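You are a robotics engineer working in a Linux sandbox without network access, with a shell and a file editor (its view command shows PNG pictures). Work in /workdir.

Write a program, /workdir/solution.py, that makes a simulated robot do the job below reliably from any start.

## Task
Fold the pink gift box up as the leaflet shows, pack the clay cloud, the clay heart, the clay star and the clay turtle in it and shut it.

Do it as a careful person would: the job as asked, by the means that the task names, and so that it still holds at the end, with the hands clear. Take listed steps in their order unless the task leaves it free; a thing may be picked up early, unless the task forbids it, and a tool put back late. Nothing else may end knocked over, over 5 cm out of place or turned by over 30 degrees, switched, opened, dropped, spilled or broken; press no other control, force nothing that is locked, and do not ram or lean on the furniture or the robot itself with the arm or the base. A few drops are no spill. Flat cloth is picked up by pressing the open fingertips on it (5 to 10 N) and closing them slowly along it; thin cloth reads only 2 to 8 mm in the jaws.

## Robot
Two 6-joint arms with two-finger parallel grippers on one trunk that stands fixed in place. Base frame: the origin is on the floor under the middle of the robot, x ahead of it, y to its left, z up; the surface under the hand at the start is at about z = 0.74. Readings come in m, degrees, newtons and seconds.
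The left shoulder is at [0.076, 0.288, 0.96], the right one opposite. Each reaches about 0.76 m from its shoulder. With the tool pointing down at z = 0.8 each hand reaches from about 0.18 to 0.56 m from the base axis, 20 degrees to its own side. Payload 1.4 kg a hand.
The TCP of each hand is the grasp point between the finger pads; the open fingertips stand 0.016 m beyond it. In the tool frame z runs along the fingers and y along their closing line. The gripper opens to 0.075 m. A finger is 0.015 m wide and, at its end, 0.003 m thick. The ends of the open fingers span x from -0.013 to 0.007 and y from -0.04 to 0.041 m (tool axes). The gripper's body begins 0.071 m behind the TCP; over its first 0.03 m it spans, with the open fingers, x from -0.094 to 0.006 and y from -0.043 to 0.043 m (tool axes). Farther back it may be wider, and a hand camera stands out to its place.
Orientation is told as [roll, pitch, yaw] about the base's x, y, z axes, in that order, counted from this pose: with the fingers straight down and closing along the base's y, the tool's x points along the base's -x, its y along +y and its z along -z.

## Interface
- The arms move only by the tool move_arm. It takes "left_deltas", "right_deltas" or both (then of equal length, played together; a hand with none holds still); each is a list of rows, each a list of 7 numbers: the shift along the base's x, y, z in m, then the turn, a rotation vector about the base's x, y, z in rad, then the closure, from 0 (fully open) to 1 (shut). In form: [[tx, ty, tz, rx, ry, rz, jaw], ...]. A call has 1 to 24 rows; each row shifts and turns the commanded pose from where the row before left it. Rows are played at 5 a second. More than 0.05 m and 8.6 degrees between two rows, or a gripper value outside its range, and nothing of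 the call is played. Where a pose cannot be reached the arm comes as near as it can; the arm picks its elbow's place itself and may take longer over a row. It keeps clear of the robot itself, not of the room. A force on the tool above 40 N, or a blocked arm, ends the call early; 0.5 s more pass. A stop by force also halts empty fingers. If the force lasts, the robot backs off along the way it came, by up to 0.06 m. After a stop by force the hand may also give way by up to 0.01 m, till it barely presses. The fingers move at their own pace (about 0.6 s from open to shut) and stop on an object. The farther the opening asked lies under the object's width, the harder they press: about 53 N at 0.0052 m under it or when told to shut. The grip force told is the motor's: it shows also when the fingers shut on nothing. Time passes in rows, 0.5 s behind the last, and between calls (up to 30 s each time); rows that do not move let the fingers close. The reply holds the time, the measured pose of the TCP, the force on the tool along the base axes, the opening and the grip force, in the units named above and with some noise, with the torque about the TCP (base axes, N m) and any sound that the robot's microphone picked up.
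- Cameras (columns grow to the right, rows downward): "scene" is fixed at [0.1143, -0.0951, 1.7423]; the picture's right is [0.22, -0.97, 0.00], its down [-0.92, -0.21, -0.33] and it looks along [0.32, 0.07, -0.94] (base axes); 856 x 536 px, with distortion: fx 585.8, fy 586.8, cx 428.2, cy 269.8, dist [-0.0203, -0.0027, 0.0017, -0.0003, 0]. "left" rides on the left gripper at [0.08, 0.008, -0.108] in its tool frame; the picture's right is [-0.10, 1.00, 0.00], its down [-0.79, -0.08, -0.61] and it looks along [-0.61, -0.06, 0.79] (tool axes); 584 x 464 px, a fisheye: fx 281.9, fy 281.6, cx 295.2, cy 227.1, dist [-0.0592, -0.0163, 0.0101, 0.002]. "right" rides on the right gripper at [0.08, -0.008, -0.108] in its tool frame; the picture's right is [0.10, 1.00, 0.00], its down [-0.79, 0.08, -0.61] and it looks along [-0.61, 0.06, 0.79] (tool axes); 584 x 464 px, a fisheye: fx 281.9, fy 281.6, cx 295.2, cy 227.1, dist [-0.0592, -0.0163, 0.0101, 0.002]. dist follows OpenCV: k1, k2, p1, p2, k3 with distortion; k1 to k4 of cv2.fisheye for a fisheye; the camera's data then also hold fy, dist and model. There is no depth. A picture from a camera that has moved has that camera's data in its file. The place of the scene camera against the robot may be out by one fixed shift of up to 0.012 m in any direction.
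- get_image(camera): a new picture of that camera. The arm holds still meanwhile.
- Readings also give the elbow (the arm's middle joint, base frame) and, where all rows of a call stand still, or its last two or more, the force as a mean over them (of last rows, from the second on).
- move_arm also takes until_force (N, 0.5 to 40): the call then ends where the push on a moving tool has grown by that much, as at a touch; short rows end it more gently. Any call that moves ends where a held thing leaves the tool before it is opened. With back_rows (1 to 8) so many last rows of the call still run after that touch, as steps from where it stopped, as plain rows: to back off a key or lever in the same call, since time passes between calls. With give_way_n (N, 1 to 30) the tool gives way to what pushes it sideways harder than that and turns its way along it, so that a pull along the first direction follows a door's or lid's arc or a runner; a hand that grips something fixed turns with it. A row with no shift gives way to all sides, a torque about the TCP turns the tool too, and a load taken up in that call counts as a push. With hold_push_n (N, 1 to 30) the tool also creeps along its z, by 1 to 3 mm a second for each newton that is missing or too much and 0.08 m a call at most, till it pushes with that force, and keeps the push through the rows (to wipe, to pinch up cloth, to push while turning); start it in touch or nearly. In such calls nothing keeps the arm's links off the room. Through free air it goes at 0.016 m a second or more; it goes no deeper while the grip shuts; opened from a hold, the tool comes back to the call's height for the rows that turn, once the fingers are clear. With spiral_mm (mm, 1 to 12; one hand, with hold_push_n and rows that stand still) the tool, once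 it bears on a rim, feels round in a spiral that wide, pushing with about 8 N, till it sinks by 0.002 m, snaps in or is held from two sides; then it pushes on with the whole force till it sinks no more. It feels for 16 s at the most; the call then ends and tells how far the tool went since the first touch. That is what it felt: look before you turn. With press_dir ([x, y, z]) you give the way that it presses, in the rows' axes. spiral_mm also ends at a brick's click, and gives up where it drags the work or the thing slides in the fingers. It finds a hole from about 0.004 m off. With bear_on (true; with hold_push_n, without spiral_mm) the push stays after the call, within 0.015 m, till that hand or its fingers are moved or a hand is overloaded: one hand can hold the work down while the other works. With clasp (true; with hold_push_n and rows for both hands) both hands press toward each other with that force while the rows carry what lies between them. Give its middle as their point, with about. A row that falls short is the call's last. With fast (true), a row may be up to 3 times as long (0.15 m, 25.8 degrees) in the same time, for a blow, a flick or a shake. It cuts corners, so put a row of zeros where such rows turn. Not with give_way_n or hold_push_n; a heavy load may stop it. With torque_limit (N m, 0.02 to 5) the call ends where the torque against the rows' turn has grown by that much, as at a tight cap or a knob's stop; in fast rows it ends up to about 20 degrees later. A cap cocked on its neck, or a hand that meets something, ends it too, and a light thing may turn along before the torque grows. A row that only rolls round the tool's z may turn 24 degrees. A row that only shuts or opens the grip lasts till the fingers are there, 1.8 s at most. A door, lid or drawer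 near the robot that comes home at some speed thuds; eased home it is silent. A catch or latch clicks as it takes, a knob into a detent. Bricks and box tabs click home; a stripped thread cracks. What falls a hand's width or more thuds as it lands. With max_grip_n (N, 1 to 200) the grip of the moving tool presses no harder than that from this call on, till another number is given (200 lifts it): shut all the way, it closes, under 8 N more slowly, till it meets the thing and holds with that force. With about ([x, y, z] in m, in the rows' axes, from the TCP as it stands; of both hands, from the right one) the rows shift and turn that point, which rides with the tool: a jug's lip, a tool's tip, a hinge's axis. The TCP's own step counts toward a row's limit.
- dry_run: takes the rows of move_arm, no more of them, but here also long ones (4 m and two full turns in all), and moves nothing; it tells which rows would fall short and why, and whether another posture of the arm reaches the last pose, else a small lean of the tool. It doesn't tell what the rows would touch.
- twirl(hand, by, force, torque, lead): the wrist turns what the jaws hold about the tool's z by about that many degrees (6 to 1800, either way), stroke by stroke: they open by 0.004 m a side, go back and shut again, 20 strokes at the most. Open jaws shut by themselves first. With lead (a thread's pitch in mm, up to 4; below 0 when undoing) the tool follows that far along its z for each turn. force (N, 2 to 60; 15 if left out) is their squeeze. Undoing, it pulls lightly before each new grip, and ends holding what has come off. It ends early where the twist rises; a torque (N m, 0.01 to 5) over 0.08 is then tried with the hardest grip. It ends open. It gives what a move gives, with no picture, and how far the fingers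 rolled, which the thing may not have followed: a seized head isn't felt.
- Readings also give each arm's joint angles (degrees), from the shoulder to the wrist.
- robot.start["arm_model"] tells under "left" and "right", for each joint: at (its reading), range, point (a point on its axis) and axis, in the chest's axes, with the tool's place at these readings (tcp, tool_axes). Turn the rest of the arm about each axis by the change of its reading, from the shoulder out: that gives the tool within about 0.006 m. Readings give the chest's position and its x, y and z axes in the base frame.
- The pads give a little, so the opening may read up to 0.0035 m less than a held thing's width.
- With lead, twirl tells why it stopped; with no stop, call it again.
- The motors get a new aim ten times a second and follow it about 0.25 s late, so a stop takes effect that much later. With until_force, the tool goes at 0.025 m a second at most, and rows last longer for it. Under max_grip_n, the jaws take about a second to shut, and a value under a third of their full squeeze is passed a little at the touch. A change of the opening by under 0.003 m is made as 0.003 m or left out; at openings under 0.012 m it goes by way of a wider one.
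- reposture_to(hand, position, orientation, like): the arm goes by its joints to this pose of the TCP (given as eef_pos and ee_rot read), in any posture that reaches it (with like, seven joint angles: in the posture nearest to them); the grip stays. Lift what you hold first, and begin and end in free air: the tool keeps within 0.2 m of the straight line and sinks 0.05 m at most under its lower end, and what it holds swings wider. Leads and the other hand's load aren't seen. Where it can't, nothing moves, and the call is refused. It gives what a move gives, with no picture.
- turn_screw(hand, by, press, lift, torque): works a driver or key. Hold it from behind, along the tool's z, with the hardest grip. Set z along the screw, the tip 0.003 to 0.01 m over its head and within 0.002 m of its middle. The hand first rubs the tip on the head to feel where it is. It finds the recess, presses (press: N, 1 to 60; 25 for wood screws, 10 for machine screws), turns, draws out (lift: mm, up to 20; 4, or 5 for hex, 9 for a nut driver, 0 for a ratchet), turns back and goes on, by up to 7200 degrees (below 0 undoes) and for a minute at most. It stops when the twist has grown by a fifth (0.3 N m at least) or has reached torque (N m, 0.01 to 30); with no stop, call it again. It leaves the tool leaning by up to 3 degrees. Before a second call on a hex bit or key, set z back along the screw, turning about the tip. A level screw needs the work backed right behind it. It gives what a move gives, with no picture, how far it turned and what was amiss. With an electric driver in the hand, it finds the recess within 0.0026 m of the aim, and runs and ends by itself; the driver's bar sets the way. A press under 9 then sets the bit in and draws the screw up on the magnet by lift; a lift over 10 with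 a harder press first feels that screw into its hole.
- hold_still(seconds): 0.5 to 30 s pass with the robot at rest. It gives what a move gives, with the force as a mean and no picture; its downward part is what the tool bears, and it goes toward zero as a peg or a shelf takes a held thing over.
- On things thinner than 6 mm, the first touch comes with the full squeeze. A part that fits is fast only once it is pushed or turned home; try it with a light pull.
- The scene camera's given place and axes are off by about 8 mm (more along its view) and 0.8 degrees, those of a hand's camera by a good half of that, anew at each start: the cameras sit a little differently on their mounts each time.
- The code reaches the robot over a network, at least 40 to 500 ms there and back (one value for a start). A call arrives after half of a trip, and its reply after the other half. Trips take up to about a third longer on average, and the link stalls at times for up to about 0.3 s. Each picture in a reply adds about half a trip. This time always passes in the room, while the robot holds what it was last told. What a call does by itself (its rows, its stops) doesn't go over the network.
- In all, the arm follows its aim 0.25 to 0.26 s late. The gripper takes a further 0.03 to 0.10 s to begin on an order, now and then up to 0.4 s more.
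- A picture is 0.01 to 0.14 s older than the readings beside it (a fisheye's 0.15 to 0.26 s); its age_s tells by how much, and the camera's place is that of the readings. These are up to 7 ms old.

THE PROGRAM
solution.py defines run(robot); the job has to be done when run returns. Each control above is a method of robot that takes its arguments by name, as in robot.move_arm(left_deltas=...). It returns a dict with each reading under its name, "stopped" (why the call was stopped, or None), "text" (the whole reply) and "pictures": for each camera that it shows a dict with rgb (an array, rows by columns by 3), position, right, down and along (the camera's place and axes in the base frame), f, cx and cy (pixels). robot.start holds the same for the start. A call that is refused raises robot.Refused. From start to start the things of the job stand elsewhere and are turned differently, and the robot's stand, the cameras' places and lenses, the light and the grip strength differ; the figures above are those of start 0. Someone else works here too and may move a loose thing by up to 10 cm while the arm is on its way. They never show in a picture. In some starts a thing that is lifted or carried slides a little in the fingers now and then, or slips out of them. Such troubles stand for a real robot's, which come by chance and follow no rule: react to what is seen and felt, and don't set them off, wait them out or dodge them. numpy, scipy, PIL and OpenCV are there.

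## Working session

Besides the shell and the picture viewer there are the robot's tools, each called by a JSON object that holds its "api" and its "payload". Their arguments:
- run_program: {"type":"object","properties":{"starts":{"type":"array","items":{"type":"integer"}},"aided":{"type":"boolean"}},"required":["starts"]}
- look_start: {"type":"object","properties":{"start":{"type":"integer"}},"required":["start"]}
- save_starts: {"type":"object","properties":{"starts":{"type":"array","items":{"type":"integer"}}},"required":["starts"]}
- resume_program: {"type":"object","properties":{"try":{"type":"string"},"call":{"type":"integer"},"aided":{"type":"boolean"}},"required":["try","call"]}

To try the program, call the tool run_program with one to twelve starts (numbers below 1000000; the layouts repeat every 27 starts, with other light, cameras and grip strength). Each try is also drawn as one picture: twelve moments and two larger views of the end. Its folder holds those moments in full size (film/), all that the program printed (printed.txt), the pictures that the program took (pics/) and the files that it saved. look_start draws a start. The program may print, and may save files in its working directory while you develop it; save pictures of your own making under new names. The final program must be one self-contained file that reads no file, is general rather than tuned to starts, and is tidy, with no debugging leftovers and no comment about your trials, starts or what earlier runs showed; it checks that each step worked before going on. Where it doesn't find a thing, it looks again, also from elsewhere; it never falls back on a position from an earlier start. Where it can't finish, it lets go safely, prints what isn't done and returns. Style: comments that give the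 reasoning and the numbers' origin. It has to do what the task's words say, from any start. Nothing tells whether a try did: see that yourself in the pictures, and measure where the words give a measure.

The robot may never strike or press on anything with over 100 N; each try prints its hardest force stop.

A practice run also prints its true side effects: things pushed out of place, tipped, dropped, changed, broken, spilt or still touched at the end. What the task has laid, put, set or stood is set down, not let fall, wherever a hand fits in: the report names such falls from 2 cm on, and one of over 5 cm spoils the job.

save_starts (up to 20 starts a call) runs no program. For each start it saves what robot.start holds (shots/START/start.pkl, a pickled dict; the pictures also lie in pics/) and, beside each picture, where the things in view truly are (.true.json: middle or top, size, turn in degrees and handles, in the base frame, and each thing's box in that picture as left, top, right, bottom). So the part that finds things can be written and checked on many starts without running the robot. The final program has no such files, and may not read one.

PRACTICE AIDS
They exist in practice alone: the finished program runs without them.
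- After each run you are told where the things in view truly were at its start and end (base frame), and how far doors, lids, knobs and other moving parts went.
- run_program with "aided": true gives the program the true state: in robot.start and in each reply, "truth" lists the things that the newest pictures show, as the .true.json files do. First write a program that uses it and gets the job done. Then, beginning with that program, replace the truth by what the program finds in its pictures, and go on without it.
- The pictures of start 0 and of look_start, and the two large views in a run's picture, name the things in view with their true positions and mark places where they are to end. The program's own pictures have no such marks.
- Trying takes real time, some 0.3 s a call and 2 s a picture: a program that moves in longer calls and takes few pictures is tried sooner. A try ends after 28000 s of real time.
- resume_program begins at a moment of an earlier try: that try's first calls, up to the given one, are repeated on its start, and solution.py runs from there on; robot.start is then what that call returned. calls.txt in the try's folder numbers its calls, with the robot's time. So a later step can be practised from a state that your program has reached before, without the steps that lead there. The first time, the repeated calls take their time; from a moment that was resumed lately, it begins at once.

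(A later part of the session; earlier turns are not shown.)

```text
truly, parts that move: pink gift box left front ear turns from 90 (shut) to 0 (open) degrees: -0 at the start, -24.3 to 141.5 on the way, 89.6 at the end; pink gift box left side turns from 90 (shut) to 0 (open) degrees: -0 at the start, -0.2 to 146.9 on the way, 89.6 at the end; pink gift box front wall turns from 90 (shut) to 0 (open) degrees: -0 at the start, -4 to 91 on the way, 89.5 at the end; pink gift box wall top turns from 90 (shut) to 0 (open) degrees: -0 at the start, -0 to 97.4 on the way, 84.8 at the end; pink gift box inner wall turns from 90 (shut) to 0 (open) degrees: 0 at the start, 0 to 111.8 on the way, 94.3 at the end; pink gift box right back ear turns from 90 (shut) to 0 (open) degrees: 0 at the start, -19.7 to 149.3 on the way, 89.5 at the end; pink gift box right front ear turns from 90 (shut) to 0 (open) degrees: -0 at the start, -19.4 to 142 on the way, 89.6 at the end; pink gift box left back ear turns from 90 (shut) to 0 (open) degrees: 0 at the start, -24.6 to 151.6 on the way, 89.4 at the end
Trouble in putting the star aside: stopped in row 3 (right hand): the held thing left the tool; the commanded pose is now the measured one
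Trouble in packing the star: stopped in row 3 (left hand): the held thing left the tool; the commanded pose is now the measured one
Trouble in packing the star: stopped in row 1 (left hand): the held thing left the tool; the commanded pose is now the measured one
The box is folded, packed and shut.

start 116: the program ran to its end; ended at 1436 s after 675 calls; force stops 0; side effects: none; picture: runs/072_start116/film.png
truly, at the start (base frame, m): pink gift box middle [0.397, 0.055, 0.741], turned -116.0 degrees; clay cloud middle [0.445, 0.261, 0.749], turned -111.0 degrees; pink gift box inside top [0.399, 0.054, 0.743], turned -116.0 degrees; clay heart middle [0.334, 0.28, 0.749], turned -35.0 degrees; clay star middle [0.606, -0.211, 0.749], turned 177.0 degrees; clay turtle middle [0.757, -0.126, 0.749], turned 41.0 degrees; pink gift box left front ear middle [0.344, 0.193, 0.741], turned to -0.0 degrees (shut 90.0, open 0.0); pink gift box front wall middle [0.3, 0.101, 0.741], turned to -0.0 degrees (shut 90.0, open 0.0); pink gift box left side middle [0.441, 0.147, 0.741], turned to -0.0 degrees (shut 90.0, open 0.0); pink gift box wall top middle [0.274, 0.113, 0.741], turned to -0.0 degrees (shut 90.0, open 0.0); pink gift box inner wall middle [0.248, 0.126, 0.741], turned to 0.0 degrees (shut 90.0, open 0.0); pink gift box right front ear middle [0.256, 0.009, 0.741], turned to -0.0 degrees (shut 90.0, open 0.0); pink gift box left back ear middle [0.537, 0.101, 0.741], turned to 0.0 degrees (shut 90.0, open 0.0); pink gift box right side middle [0.353, -0.037, 0.741], turned to -0.0 degrees (shut 90.0, open 0.0); pink gift box back wall middle [0.494, 0.008, 0.741], turned to -0.0 degrees (shut 90.0, open 0.0); pink gift box right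 back ear middle [0.449, -0.083, 0.741], turned to 0.0 degrees (shut 90.0, open 0.0)
truly, at the end (base frame, m): pink gift box left back ear middle [0.427, 0.099, 0.767], turned to 89.5 degrees (shut 90.0, open 0.0); pink gift box wall top middle [0.447, -0.064, 0.793], turned to 87.5 degrees (shut 90.0, open 0.0); pink gift box back wall middle [0.475, 0.095, 0.767], turned to 87.6 degrees (shut 90.0, open 0.0); pink gift box front wall middle [0.446, -0.067, 0.767], turned to 89.4 degrees (shut 90.0, open 0.0); pink gift box left lid wing middle [0.391, 0.03, 0.771], turned to 91.9 degrees (shut 90.0, open 0.0); pink gift box left side middle [0.385, 0.027, 0.767], turned to 89.9 degrees (shut 90.0, open 0.0); pink gift box inner wall middle [0.447, -0.06, 0.768], turned to 91.7 degrees (shut 90.0, open 0.0); pink gift box lid flap middle [0.448, -0.056, 0.769], turned to 86.3 degrees (shut 90.0, open 0.0); pink gift box lid middle [0.462, 0.02, 0.791], turned to 93.5 degrees (shut 90.0, open 0.0)
truly, parts that move: pink gift box left front ear turns from 90 (shut) to 0 (open) degrees: -0 at the start, -27.9 to 141.1 on the way, 89.6 at the end; pink gift box front wall turns from 90 (shut) to 0 (open) degrees: -0 at the start, -4.4 to 91.7 on the way, 89.4 at the end; pink gift box left side turns from 90 (shut) to 0 (open) degrees: -0 at the start, -0.4 to 148.5 on the way, 89.9 at the end; pink gift box wall top turns from 90 (shut) to 0 (open) degrees: -0 at the start, -0 to 97.2 on the way, 87.5 at the end; pink gift box inner wall turns from 90 (shut) to 0 (open) degrees: 0 at the start, 0 to 111.7 on the way, 91.7 at the end; pink gift box right front ear turns from 90 (shut) to 0 (open) degrees: -0 at the start, -28.2 to 140.7 on the way, 89.6 at the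 end; pink gift box left back ear turns from 90 (shut) to 0 (open) degrees: 0 at the start, -28.3 to 151.7 on the way, 89.5 at the end; pink gift box right side turns from 90 (shut) to 0 (open) degrees: -0 at the start, -0 to 148.7 on the way, 89.6 at the end
The box is folded, packed and shut.

start 118: the program ran to its end; ended at 1509 s after 631 calls; force stops 0; side effects: none; picture: runs/072_start118/film.png
truly, at the start (base frame, m): pink gift box middle [0.394, -0.11, 0.741], turned -95.0 degrees; clay cloud middle [0.327, 0.147, 0.749], turned 72.0 degrees; pink gift box inside top [0.396, -0.111, 0.743], turned -95.0 degrees; clay heart middle [0.469, 0.309, 0.749], turned 124.0 degrees; clay star middle [0.545, -0.301, 0.749], turned -6.0 degrees; clay turtle middle [0.653, -0.307, 0.749], turned 171.0 degrees; pink gift box left front ear middle [0.297, 0.001, 0.741], turned to -0.0 degrees (shut 90.0, open 0.0); pink gift box left side middle [0.404, -0.009, 0.741], turned to -0.0 degrees (shut 90.0, open 0.0); pink gift box front wall middle [0.287, -0.1, 0.741], turned to -0.0 degrees (shut 90.0, open 0.0); pink gift box wall top middle [0.259, -0.098, 0.741], turned to -0.0 degrees (shut 90.0, open 0.0); pink gift box inner wall middle [0.23, -0.095, 0.741], turned to 0.0 degrees (shut 90.0, open 0.0); pink gift box left back ear middle [0.51, -0.019, 0.741], turned to 0.0 degrees (shut 90.0, open 0.0); pink gift box back wall middle [0.501, -0.12, 0.741], turned to -0.0 degrees (shut 90.0, open 0.0); pink gift box right front ear middle [0.278, -0.202, 0.741], turned to -0.0 degrees (shut 90.0, open 0.0); pink gift box right side middle [0.385, -0.212, 0.741], turned to -0.0 degrees (shut 90.0, open 0.0); pink gift box left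 lid wing middle [0.614, -0.039, 0.741], turned to 0.0 degrees (shut 90.0, open 0.0)
truly, at the end (base frame, m): pink gift box middle [0.429, -0.009, 0.741], turned 6.0 degrees; pink gift box wall top middle [0.437, -0.087, 0.793], turned to 86.8 degrees (shut 90.0, open 0.0); pink gift box back wall middle [0.421, 0.074, 0.767], turned to 87.6 degrees (shut 90.0, open 0.0); pink gift box front wall middle [0.437, -0.09, 0.767], turned to 89.4 degrees (shut 90.0, open 0.0); pink gift box inner wall middle [0.436, -0.083, 0.768], turned to 92.4 degrees (shut 90.0, open 0.0); pink gift box lid flap middle [0.436, -0.078, 0.768], turned to 86.2 degrees (shut 90.0, open 0.0); pink gift box left side middle [0.353, -0.016, 0.767], turned to 90.1 degrees (shut 90.0, open 0.0); pink gift box left lid wing middle [0.358, -0.011, 0.771], turned to 92.8 degrees (shut 90.0, open 0.0); pink gift box lid middle [0.428, -0.002, 0.791], turned to 93.5 degrees (shut 90.0, open 0.0); pink gift box right lid wing middle [0.499, 0.003, 0.771], turned to 92.4 degrees (shut 90.0, open 0.0); box leaflet middle [0.692, 0.314, 0.873], turned -93.0 degrees; pink gift box right side middle [0.505, -0.001, 0.767], turned to 89.6 degrees (shut 90.0, open 0.0)
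truly, parts that move: pink gift box left front ear turns from 90 (shut) to 0 (open) degrees: -0 at the start, -12.2 to 140.3 on the way, 89.6 at the end; pink gift box left side turns from 90 (shut) to 0 (open) degrees: -0 at the start, -0 to 140.5 on the way, 90.1 at the end; pink gift box front wall turns from 90 (shut) to 0 (open) degrees: -0 at the start, -3.9 to 92.7 on the way, 89.4 at the end; pink gift box wall top turns from 90 (shut) to 0 (open) degrees: -0 at the start, -0 to 97 on the way, 86.8 at the end; pink gift box inner wall turns from 90 (shut) to 0 (open) degrees: 0 at the start, 0 to 108.8 on the way, 92.4 at the end; pink gift box left back ear turns from 90 (shut) to 0 (open) degrees: 0 at the start, -12.2 to 150.6 on the way, 89.5 at the end; pink gift box back wall turns from 90 (shut) to 0 (open) degrees: -0 at the start, -1.7 to 90.5 on the way, 87.6 at the end; pink gift box right front ear turns from 90 (shut) to 0 (open) degrees: -0 at the start, -23.8 to 139.9 on the way, 89.6 at the end
The box is folded, packed and shut.

start 120: the program ran to its end; ended at 1786 s after 756 calls; force stops 0; side effects: none; picture: runs/072_start120/film.png
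truly, at the start (base frame, m): pink gift box middle [0.406, -0.143, 0.741], turned -85.0 degrees; clay cloud middle [0.368, 0.254, 0.749], turned 153.0 degrees; pink gift box inside top [0.408, -0.143, 0.743], turned -85.0 degrees; clay heart middle [0.412, 0.124, 0.749], turned 179.0 degrees; clay star middle [0.576, -0.316, 0.749], turned 61.0 degrees; clay turtle middle [0.459, -0.327, 0.749], turned 26.0 degrees; pink gift box right front ear middle [0.307, -0.253, 0.741], turned to -0.0 degrees (shut 90.0, open 0.0); pink gift box right side middle [0.414, -0.245, 0.741], turned to -0.0 degrees (shut 90.0, open 0.0); pink gift box front wall middle [0.299, -0.152, 0.741], turned to -0.0 degrees (shut 90.0, open 0.0); pink gift box left front ear middle [0.291, -0.05, 0.741], turned to -0.0 degrees (shut 90.0, open 0.0); pink gift box wall top middle [0.27, -0.154, 0.741], turned to -0.0 degrees (shut 90.0, open 0.0); pink gift box inner wall middle [0.242, -0.156, 0.741], turned to 0.0 degrees (shut 90.0, open 0.0); pink gift box right back ear middle [0.521, -0.236, 0.741], turned to 0.0 degrees (shut 90.0, open 0.0); pink gift box left side middle [0.398, -0.041, 0.741], turned to -0.0 degrees (shut 90.0, open 0.0); pink gift box back wall middle [0.513, -0.134, 0.741], turned to -0.0 degrees (shut 90.0, open 0.0); pink gift box left back ear middle [0.504, -0.033, 0.741], turned to 0.0 degrees (shut 90.0, open 0.0)
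truly, at the end (base frame, m): pink gift box wall top middle [0.365, -0.144, 0.793], turned to 87.5 degrees (shut 90.0, open 0.0); pink gift box front wall middle [0.364, -0.147, 0.767], turned to 89.4 degrees (shut 90.0, open 0.0); pink gift box inner wall middle [0.366, -0.14, 0.768], turned to 91.7 degrees (shut 90.0, open 0.0); pink gift box lid flap middle [0.367, -0.136, 0.771], turned to 87.0 degrees (shut 90.0, open 0.0); pink gift box left side middle [0.31, -0.049, 0.767], turned to 90.0 degrees (shut 90.0, open 0.0); pink gift box left lid wing middle [0.316, -0.046, 0.773], turned to 91.9 degrees (shut 90.0, open 0.0); pink gift box lid middle [0.386, -0.061, 0.792], turned to 92.7 degrees (shut 90.0, open 0.0); pink gift box left back ear middle [0.357, 0.02, 0.767], turned to 89.5 degrees (shut 90.0, open 0.0); pink gift box right side middle [0.458, -0.087, 0.767], turned to 90.7 degrees (shut 90.0, open 0.0); pink gift box back wall middle [0.404, 0.012, 0.767], turned to 87.5 degrees (shut 90.0, open 0.0); box leaflet middle [0.636, 0.275, 0.873], turned -84.0 degrees
truly, parts that move: pink gift box right front ear turns from 90 (shut) to 0 (open) degrees: -0 at the start, -27.8 to 143.2 on the way, 89.6 at the end; pink gift box right side turns from 90 (shut) to 0 (open) degrees: -0 at the start, -0 to 148.4 on the way, 90.7 at the end; pink gift box front wall turns from 90 (shut) to 0 (open) degrees: -0 at the start, -0.8 to 91.1 on the way, 89.4 at the end; pink gift box left front ear turns from 90 (shut) to 0 (open) degrees: -0 at the start, -41.7 to 142.5 on the way, 89.6 at the end; pink gift box wall top turns from 90 (shut) to 0 (open) degrees: -0 at the start, -0 to 97.4 on the way, 87.5 at the end; pink gift box inner wall turns from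 90 (shut) to 0 (open) degrees: 0 at the start, 0 to 110.5 on the way, 91.7 at the end; pink gift box right back ear turns from 90 (shut) to 0 (open) degrees: 0 at the start, -27.9 to 149.6 on the way, 89.5 at the end; pink gift box left side turns from 90 (shut) to 0 (open) degrees: -0 at the start, -0 to 152.4 on the way, 90 at the end
Trouble in folding 1 ears: the left hand has no hold of the card
The box is folded, packed and shut.
```

```bash
cd /workdir; ls runs/072_start108 runs/072_start108/film; ls runs/072_start108/pics | grep png | sed -n 45,90p | tr '\n' ' '; head -5 runs/072_start108/calls.txt
```

```text
runs/072_start108:
calls.txt
film
film.png
pics
printed.txt
solution.py

runs/072_start108/film:
00_0s.png
01_43s.png
02_128s.png
03_207s.png
04_332s.png
05_622s.png
06_771s.png
07_1066s.png
08_1275s.png
09_1464s.png
10_1734s.png
11_1884s.png
310_right.png 324_right.png 335_left.png 347_right.png 353_left.png 365_left.png 376_left.png 383_right.png 395_right.png 404_left.png 414_right.png 421_left.png 434_left.png 443_left.png 450_right.png 461_right.png 472_right.png 479_left.png 490_left.png 502_left.png 507_right.png 561_left.png 570_scene.png 573_left.png 577_right.png 582_right.png 589_scene.png 592_left.png 596_right.png 602_right.png 609_scene.png 612_left.png 616_right.png 621_right.png 629_scene.png 632_left.png 636_right.png 641_right.png 649_scene.png 652_left.png 656_right.png 661_right.png 669_scene.png 672_left.png 676_right.png 681_right.png 1 3.2 s move_arm
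2 5.5 s move_arm
3 5.9 s get_image
4 9.1 s move_arm
5 10.4 s hold_still
```

View /workdir/runs/072_start108/film.png

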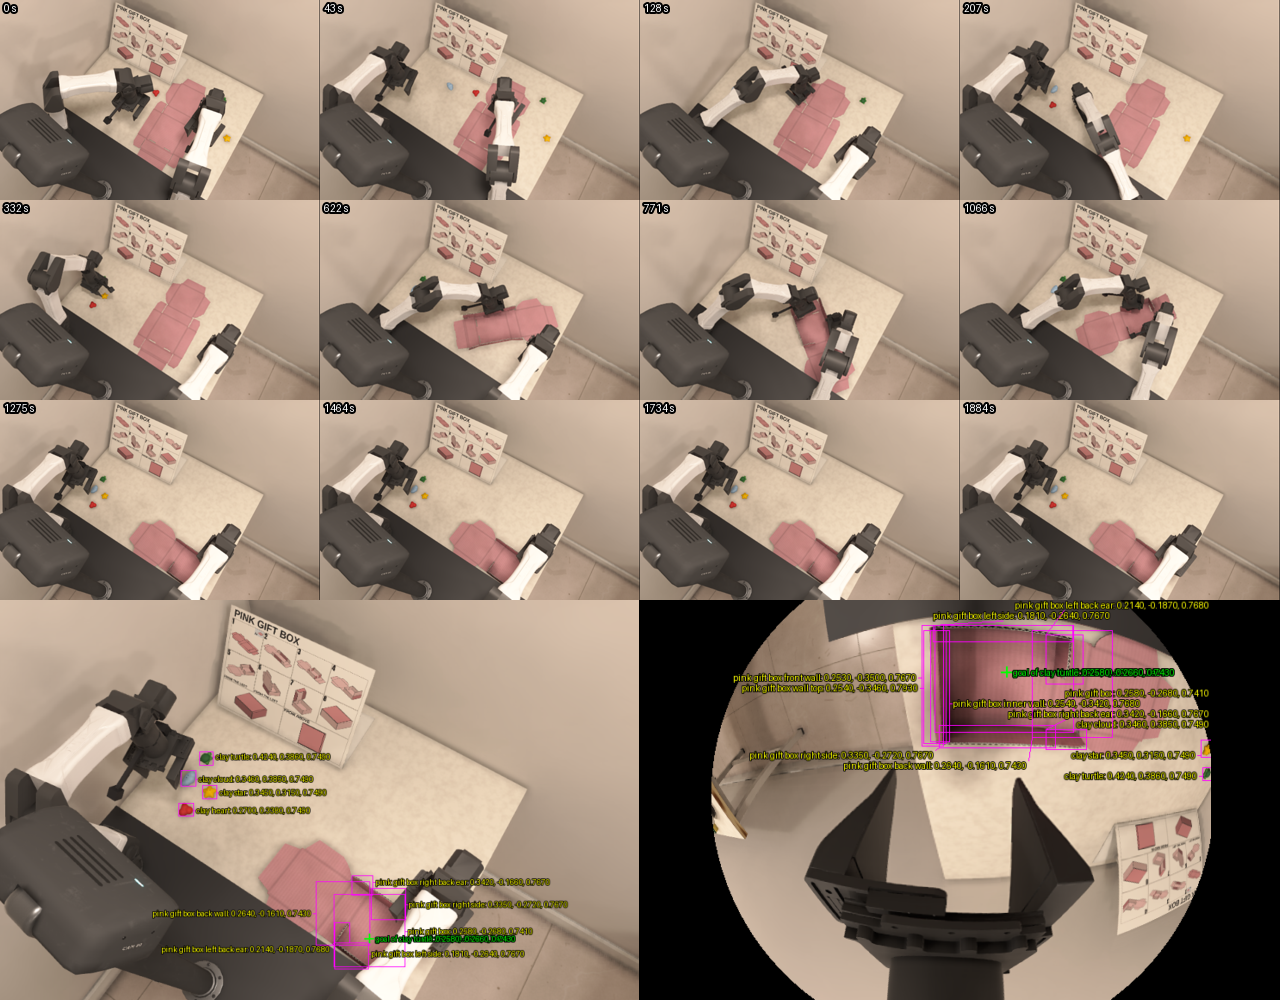

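```bash
cd /workdir; ls runs/072_start108 | head; ls runs/072_start108/pics | tail -60 | tr '\n' ' '; cat runs/072_start108/printed.txt | head -40
```

```text
calls.txt
film
film.png
pics
printed.txt
solution.py
573_left.json 573_left.png 577_right.json 577_right.png 582_right.json 582_right.png 589_scene.json 589_scene.png 592_left.json 592_left.png 596_right.json 596_right.png 602_right.json 602_right.png 609_scene.json 609_scene.png 612_left.json 612_left.png 616_right.json 616_right.png 621_right.json 621_right.png 629_scene.json 629_scene.png 632_left.json 632_left.png 636_right.json 636_right.png 641_right.json 641_right.png 649_scene.json 649_scene.png 652_left.json 652_left.png 656_right.json 656_right.png 661_right.json 661_right.png 669_scene.json 669_scene.png 672_left.json 672_left.png 676_right.json 676_right.png 681_right.json 681_right.png 689_scene.json 689_scene.png 692_left.json 692_left.png 696_right.json 696_right.png 701_right.json 701_right.png 705_scene.json 705_scene.png 708_left.json 708_left.png 712_right.json 712_right.png Trouble in rolling the front over: the card does not look as it should
Trouble in raising the back: the card does not look as it should
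Trouble in raising the back: the card does not look as it should
Trouble in raising the back: the card does not look as it should
Trouble in raising the back: the card does not look as it should
Trouble in raising the back: the card does not look as it should
Trouble in raising the back: the card does not look as it should
Trouble in raising the back: the card does not look as it should
Not done: raising the back, and what follows it.
```

```bash
cd /workdir; sed -n 495,566p runs/072_start108/calls.txt | cut -c1-260
```

```text
495 1193.2 s move_arm
496 1194.5 s move_arm
497 1195.9 s move_arm
498 1198.8 s move_arm
499 1201.0 s move_arm
500 1203.1 s move_arm
501 1206.4 s move_arm
502 1208.3 s move_arm
503 1209.6 s hold_still
504 1210.0 s get_image
505 1212.5 s move_arm
506 1214.0 s move_arm
507 1215.2 s move_arm
508 1217.1 s move_arm
509 1218.7 s move_arm
510 1223.3 s move_arm
511 1227.7 s move_arm
512 1229.2 s move_arm
513 1229.7 s get_image
514 1234.9 s move_arm
515 1236.4 s hold_still
516 1236.8 s get_image
517 1240.5 s move_arm
518 1244.2 s move_arm
519 1245.6 s hold_still
520 1246.0 s get_image
521 1249.9 s move_arm
522 1257.1 s dry_run
523 1261.0 s move_arm
524 1262.3 s hold_still
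525 1262.7 s get_image
526 1264.9 s move_arm
527 1266.0 s move_arm
528 1267.1 s move_arm
529 1268.9 s move_arm
530 1270.8 s move_arm
531 1274.4 s move_arm
532 1274.8 s get_image
533 1295.9 s move_arm
534 1297.3 s hold_still
535 1297.7 s get_image
536 1301.3 s move_arm
537 1304.9 s move_arm
538 1306.4 s hold_still
539 1306.8 s get_image
540 1310.6 s move_arm
541 1341.0 s dry_run
542 1344.0 s move_arm
543 1345.4 s hold_still
544 1345.8 s get_image
545 1361.5 s move_arm
546 1362.7 s move_arm
547 1363.8 s move_arm
548 1365.7 s move_arm
549 1367.6 s move_arm
550 1370.3 s move_arm
551 1370.7 s get_image
552 1390.5 s move_arm
553 1391.9 s hold_still
554 1392.2 s get_image
555 1395.9 s move_arm
556 1399.4 s move_arm
557 1400.8 s hold_still
558 1401.1 s get_image
559 1405.0 s move_arm
560 1435.3 s dry_run
561 1439.1 s move_arm
562 1440.5 s hold_still
563 1440.8 s get_image
564 1454.5 s move_arm
565 1455.6 s move_arm
566 1456.7 s move_arm
```

```bash
cd /workdir; ls runs/072_start108/pics | grep png | sed -n 30,75p | tr '\n' ' '; ls runs/072_start108/film; sed -n 455,495p runs/072_start108/calls.txt | tr '\n' ';'; grep -n "def " src/f_steps.py
```

```text
182_left.png 190_left.png 194_right.png 200_scene.png 203_left.png 207_right.png 215_left.png 218_right.png 225_scene.png 228_left.png 232_right.png 239_right.png 242_left.png 277_left.png 304_left.png 310_right.png 324_right.png 335_left.png 347_right.png 353_left.png 365_left.png 376_left.png 383_right.png 395_right.png 404_left.png 414_right.png 421_left.png 434_left.png 443_left.png 450_right.png 461_right.png 472_right.png 479_left.png 490_left.png 502_left.png 507_right.png 561_left.png 570_scene.png 573_left.png 577_right.png 582_right.png 589_scene.png 592_left.png 596_right.png 602_right.png 609_scene.png 00_0s.png
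01_43s.png
02_128s.png
03_207s.png
04_332s.png
05_622s.png
06_771s.png
07_1066s.png
08_1275s.png
09_1464s.png
10_1734s.png
11_1884s.png
455 1133.5 s move_arm;456 1134.7 s move_arm;457 1136.1 s move_arm;458 1137.2 s move_arm;459 1138.7 s move_arm;460 1139.8 s move_arm;461 1141.2 s move_arm;462 1142.3 s move_arm;463 1143.6 s move_arm;464 1144.7 s move_arm;465 1145.8 s move_arm;466 1147.1 s move_arm;467 1148.2 s move_arm;468 1149.3 s move_arm;469 1150.6 s move_arm;470 1151.7 s move_arm;471 1152.8 s move_arm;472 1154.6 s move_arm;473 1155.7 s move_arm;474 1156.8 s move_arm;475 1158.2 s move_arm;476 1159.2 s move_arm;477 1160.3 s move_arm;478 1161.5 s move_arm;479 1162.7 s move_arm;480 1163.7 s move_arm;481 1166.3 s move_arm;482 1167.8 s move_arm;483 1169.0 s move_arm;484 1170.1 s move_arm;485 1173.6 s move_arm;486 1176.2 s move_arm;487 1177.8 s move_arm;488 1179.3 s move_arm;489 1180.6 s move_arm;490 1183.1 s move_arm;491 1185.6 s move_arm;492 1187.3 s move_arm;493 1189.4 s move_arm;494 1191.9 s move_arm;495 1193.2 s move_arm;14:def ray(degrees):
23:    def __init__(self, name, facing, lean, along=0.0):
27:    def aim(self, place, rise, finger=0.0, force=(0, 0, 0), opening=None):
41:    def at_edge(self, angle, force=(0, 0, 0), off=(0, 0, 0)):
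46:    def lifting(self, angle, squeeze):
51:def propped(shape, name, angle):
59:def treading(way, opening, height=0.0, newtons=0.0):
78:def curl_steps(front, turned):
90:def curl(stance, front, turned, out, rise, opening):
97:def lid_at(shape, swing):
110:def fork(stance, shape, swing, opening, out=0.042, slant=SLANT):
123:    def plan_first_side(self, name, held, slides):
144:    def first_side(self):
171:    def prop_up(self, way, helper):
173:        def edge(*where, **more):
193:    def fold_side(self, arm, name, now):
215:        def aims(first, last, down):
234:    def pinch_ways(self, name, grips, paths, costs=None, twisted=False):
250:    def follow(self, way, shapes, **options):
257:    def holding(self, shapes):
266:    def pinch_first(self, way):
286:    def usher(self, way):
291:        def tread(*details):
300:    def plan_crease(self, ways, walls, slides=None):
304:    def crease(self, plan, strained=()):
318:    def scoop(self, name):
341:    def side(self, name):
351:    def ears(self, names):
355:        def plan(name):
378:    def raise_front(self):
391:    def front(self):
419:    def lock(self, arm, stance):
421:        def wall(inward, height, down=0, opening=0):
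466:    def back(self):
479:    def wing(self, name):
499:    def flap(self):
515:    def shut(self):
532:        def lead(swing, opening, out=0.042, more=0.0):
576:    def press_lid(self):
588:    def check_lid(self):
```

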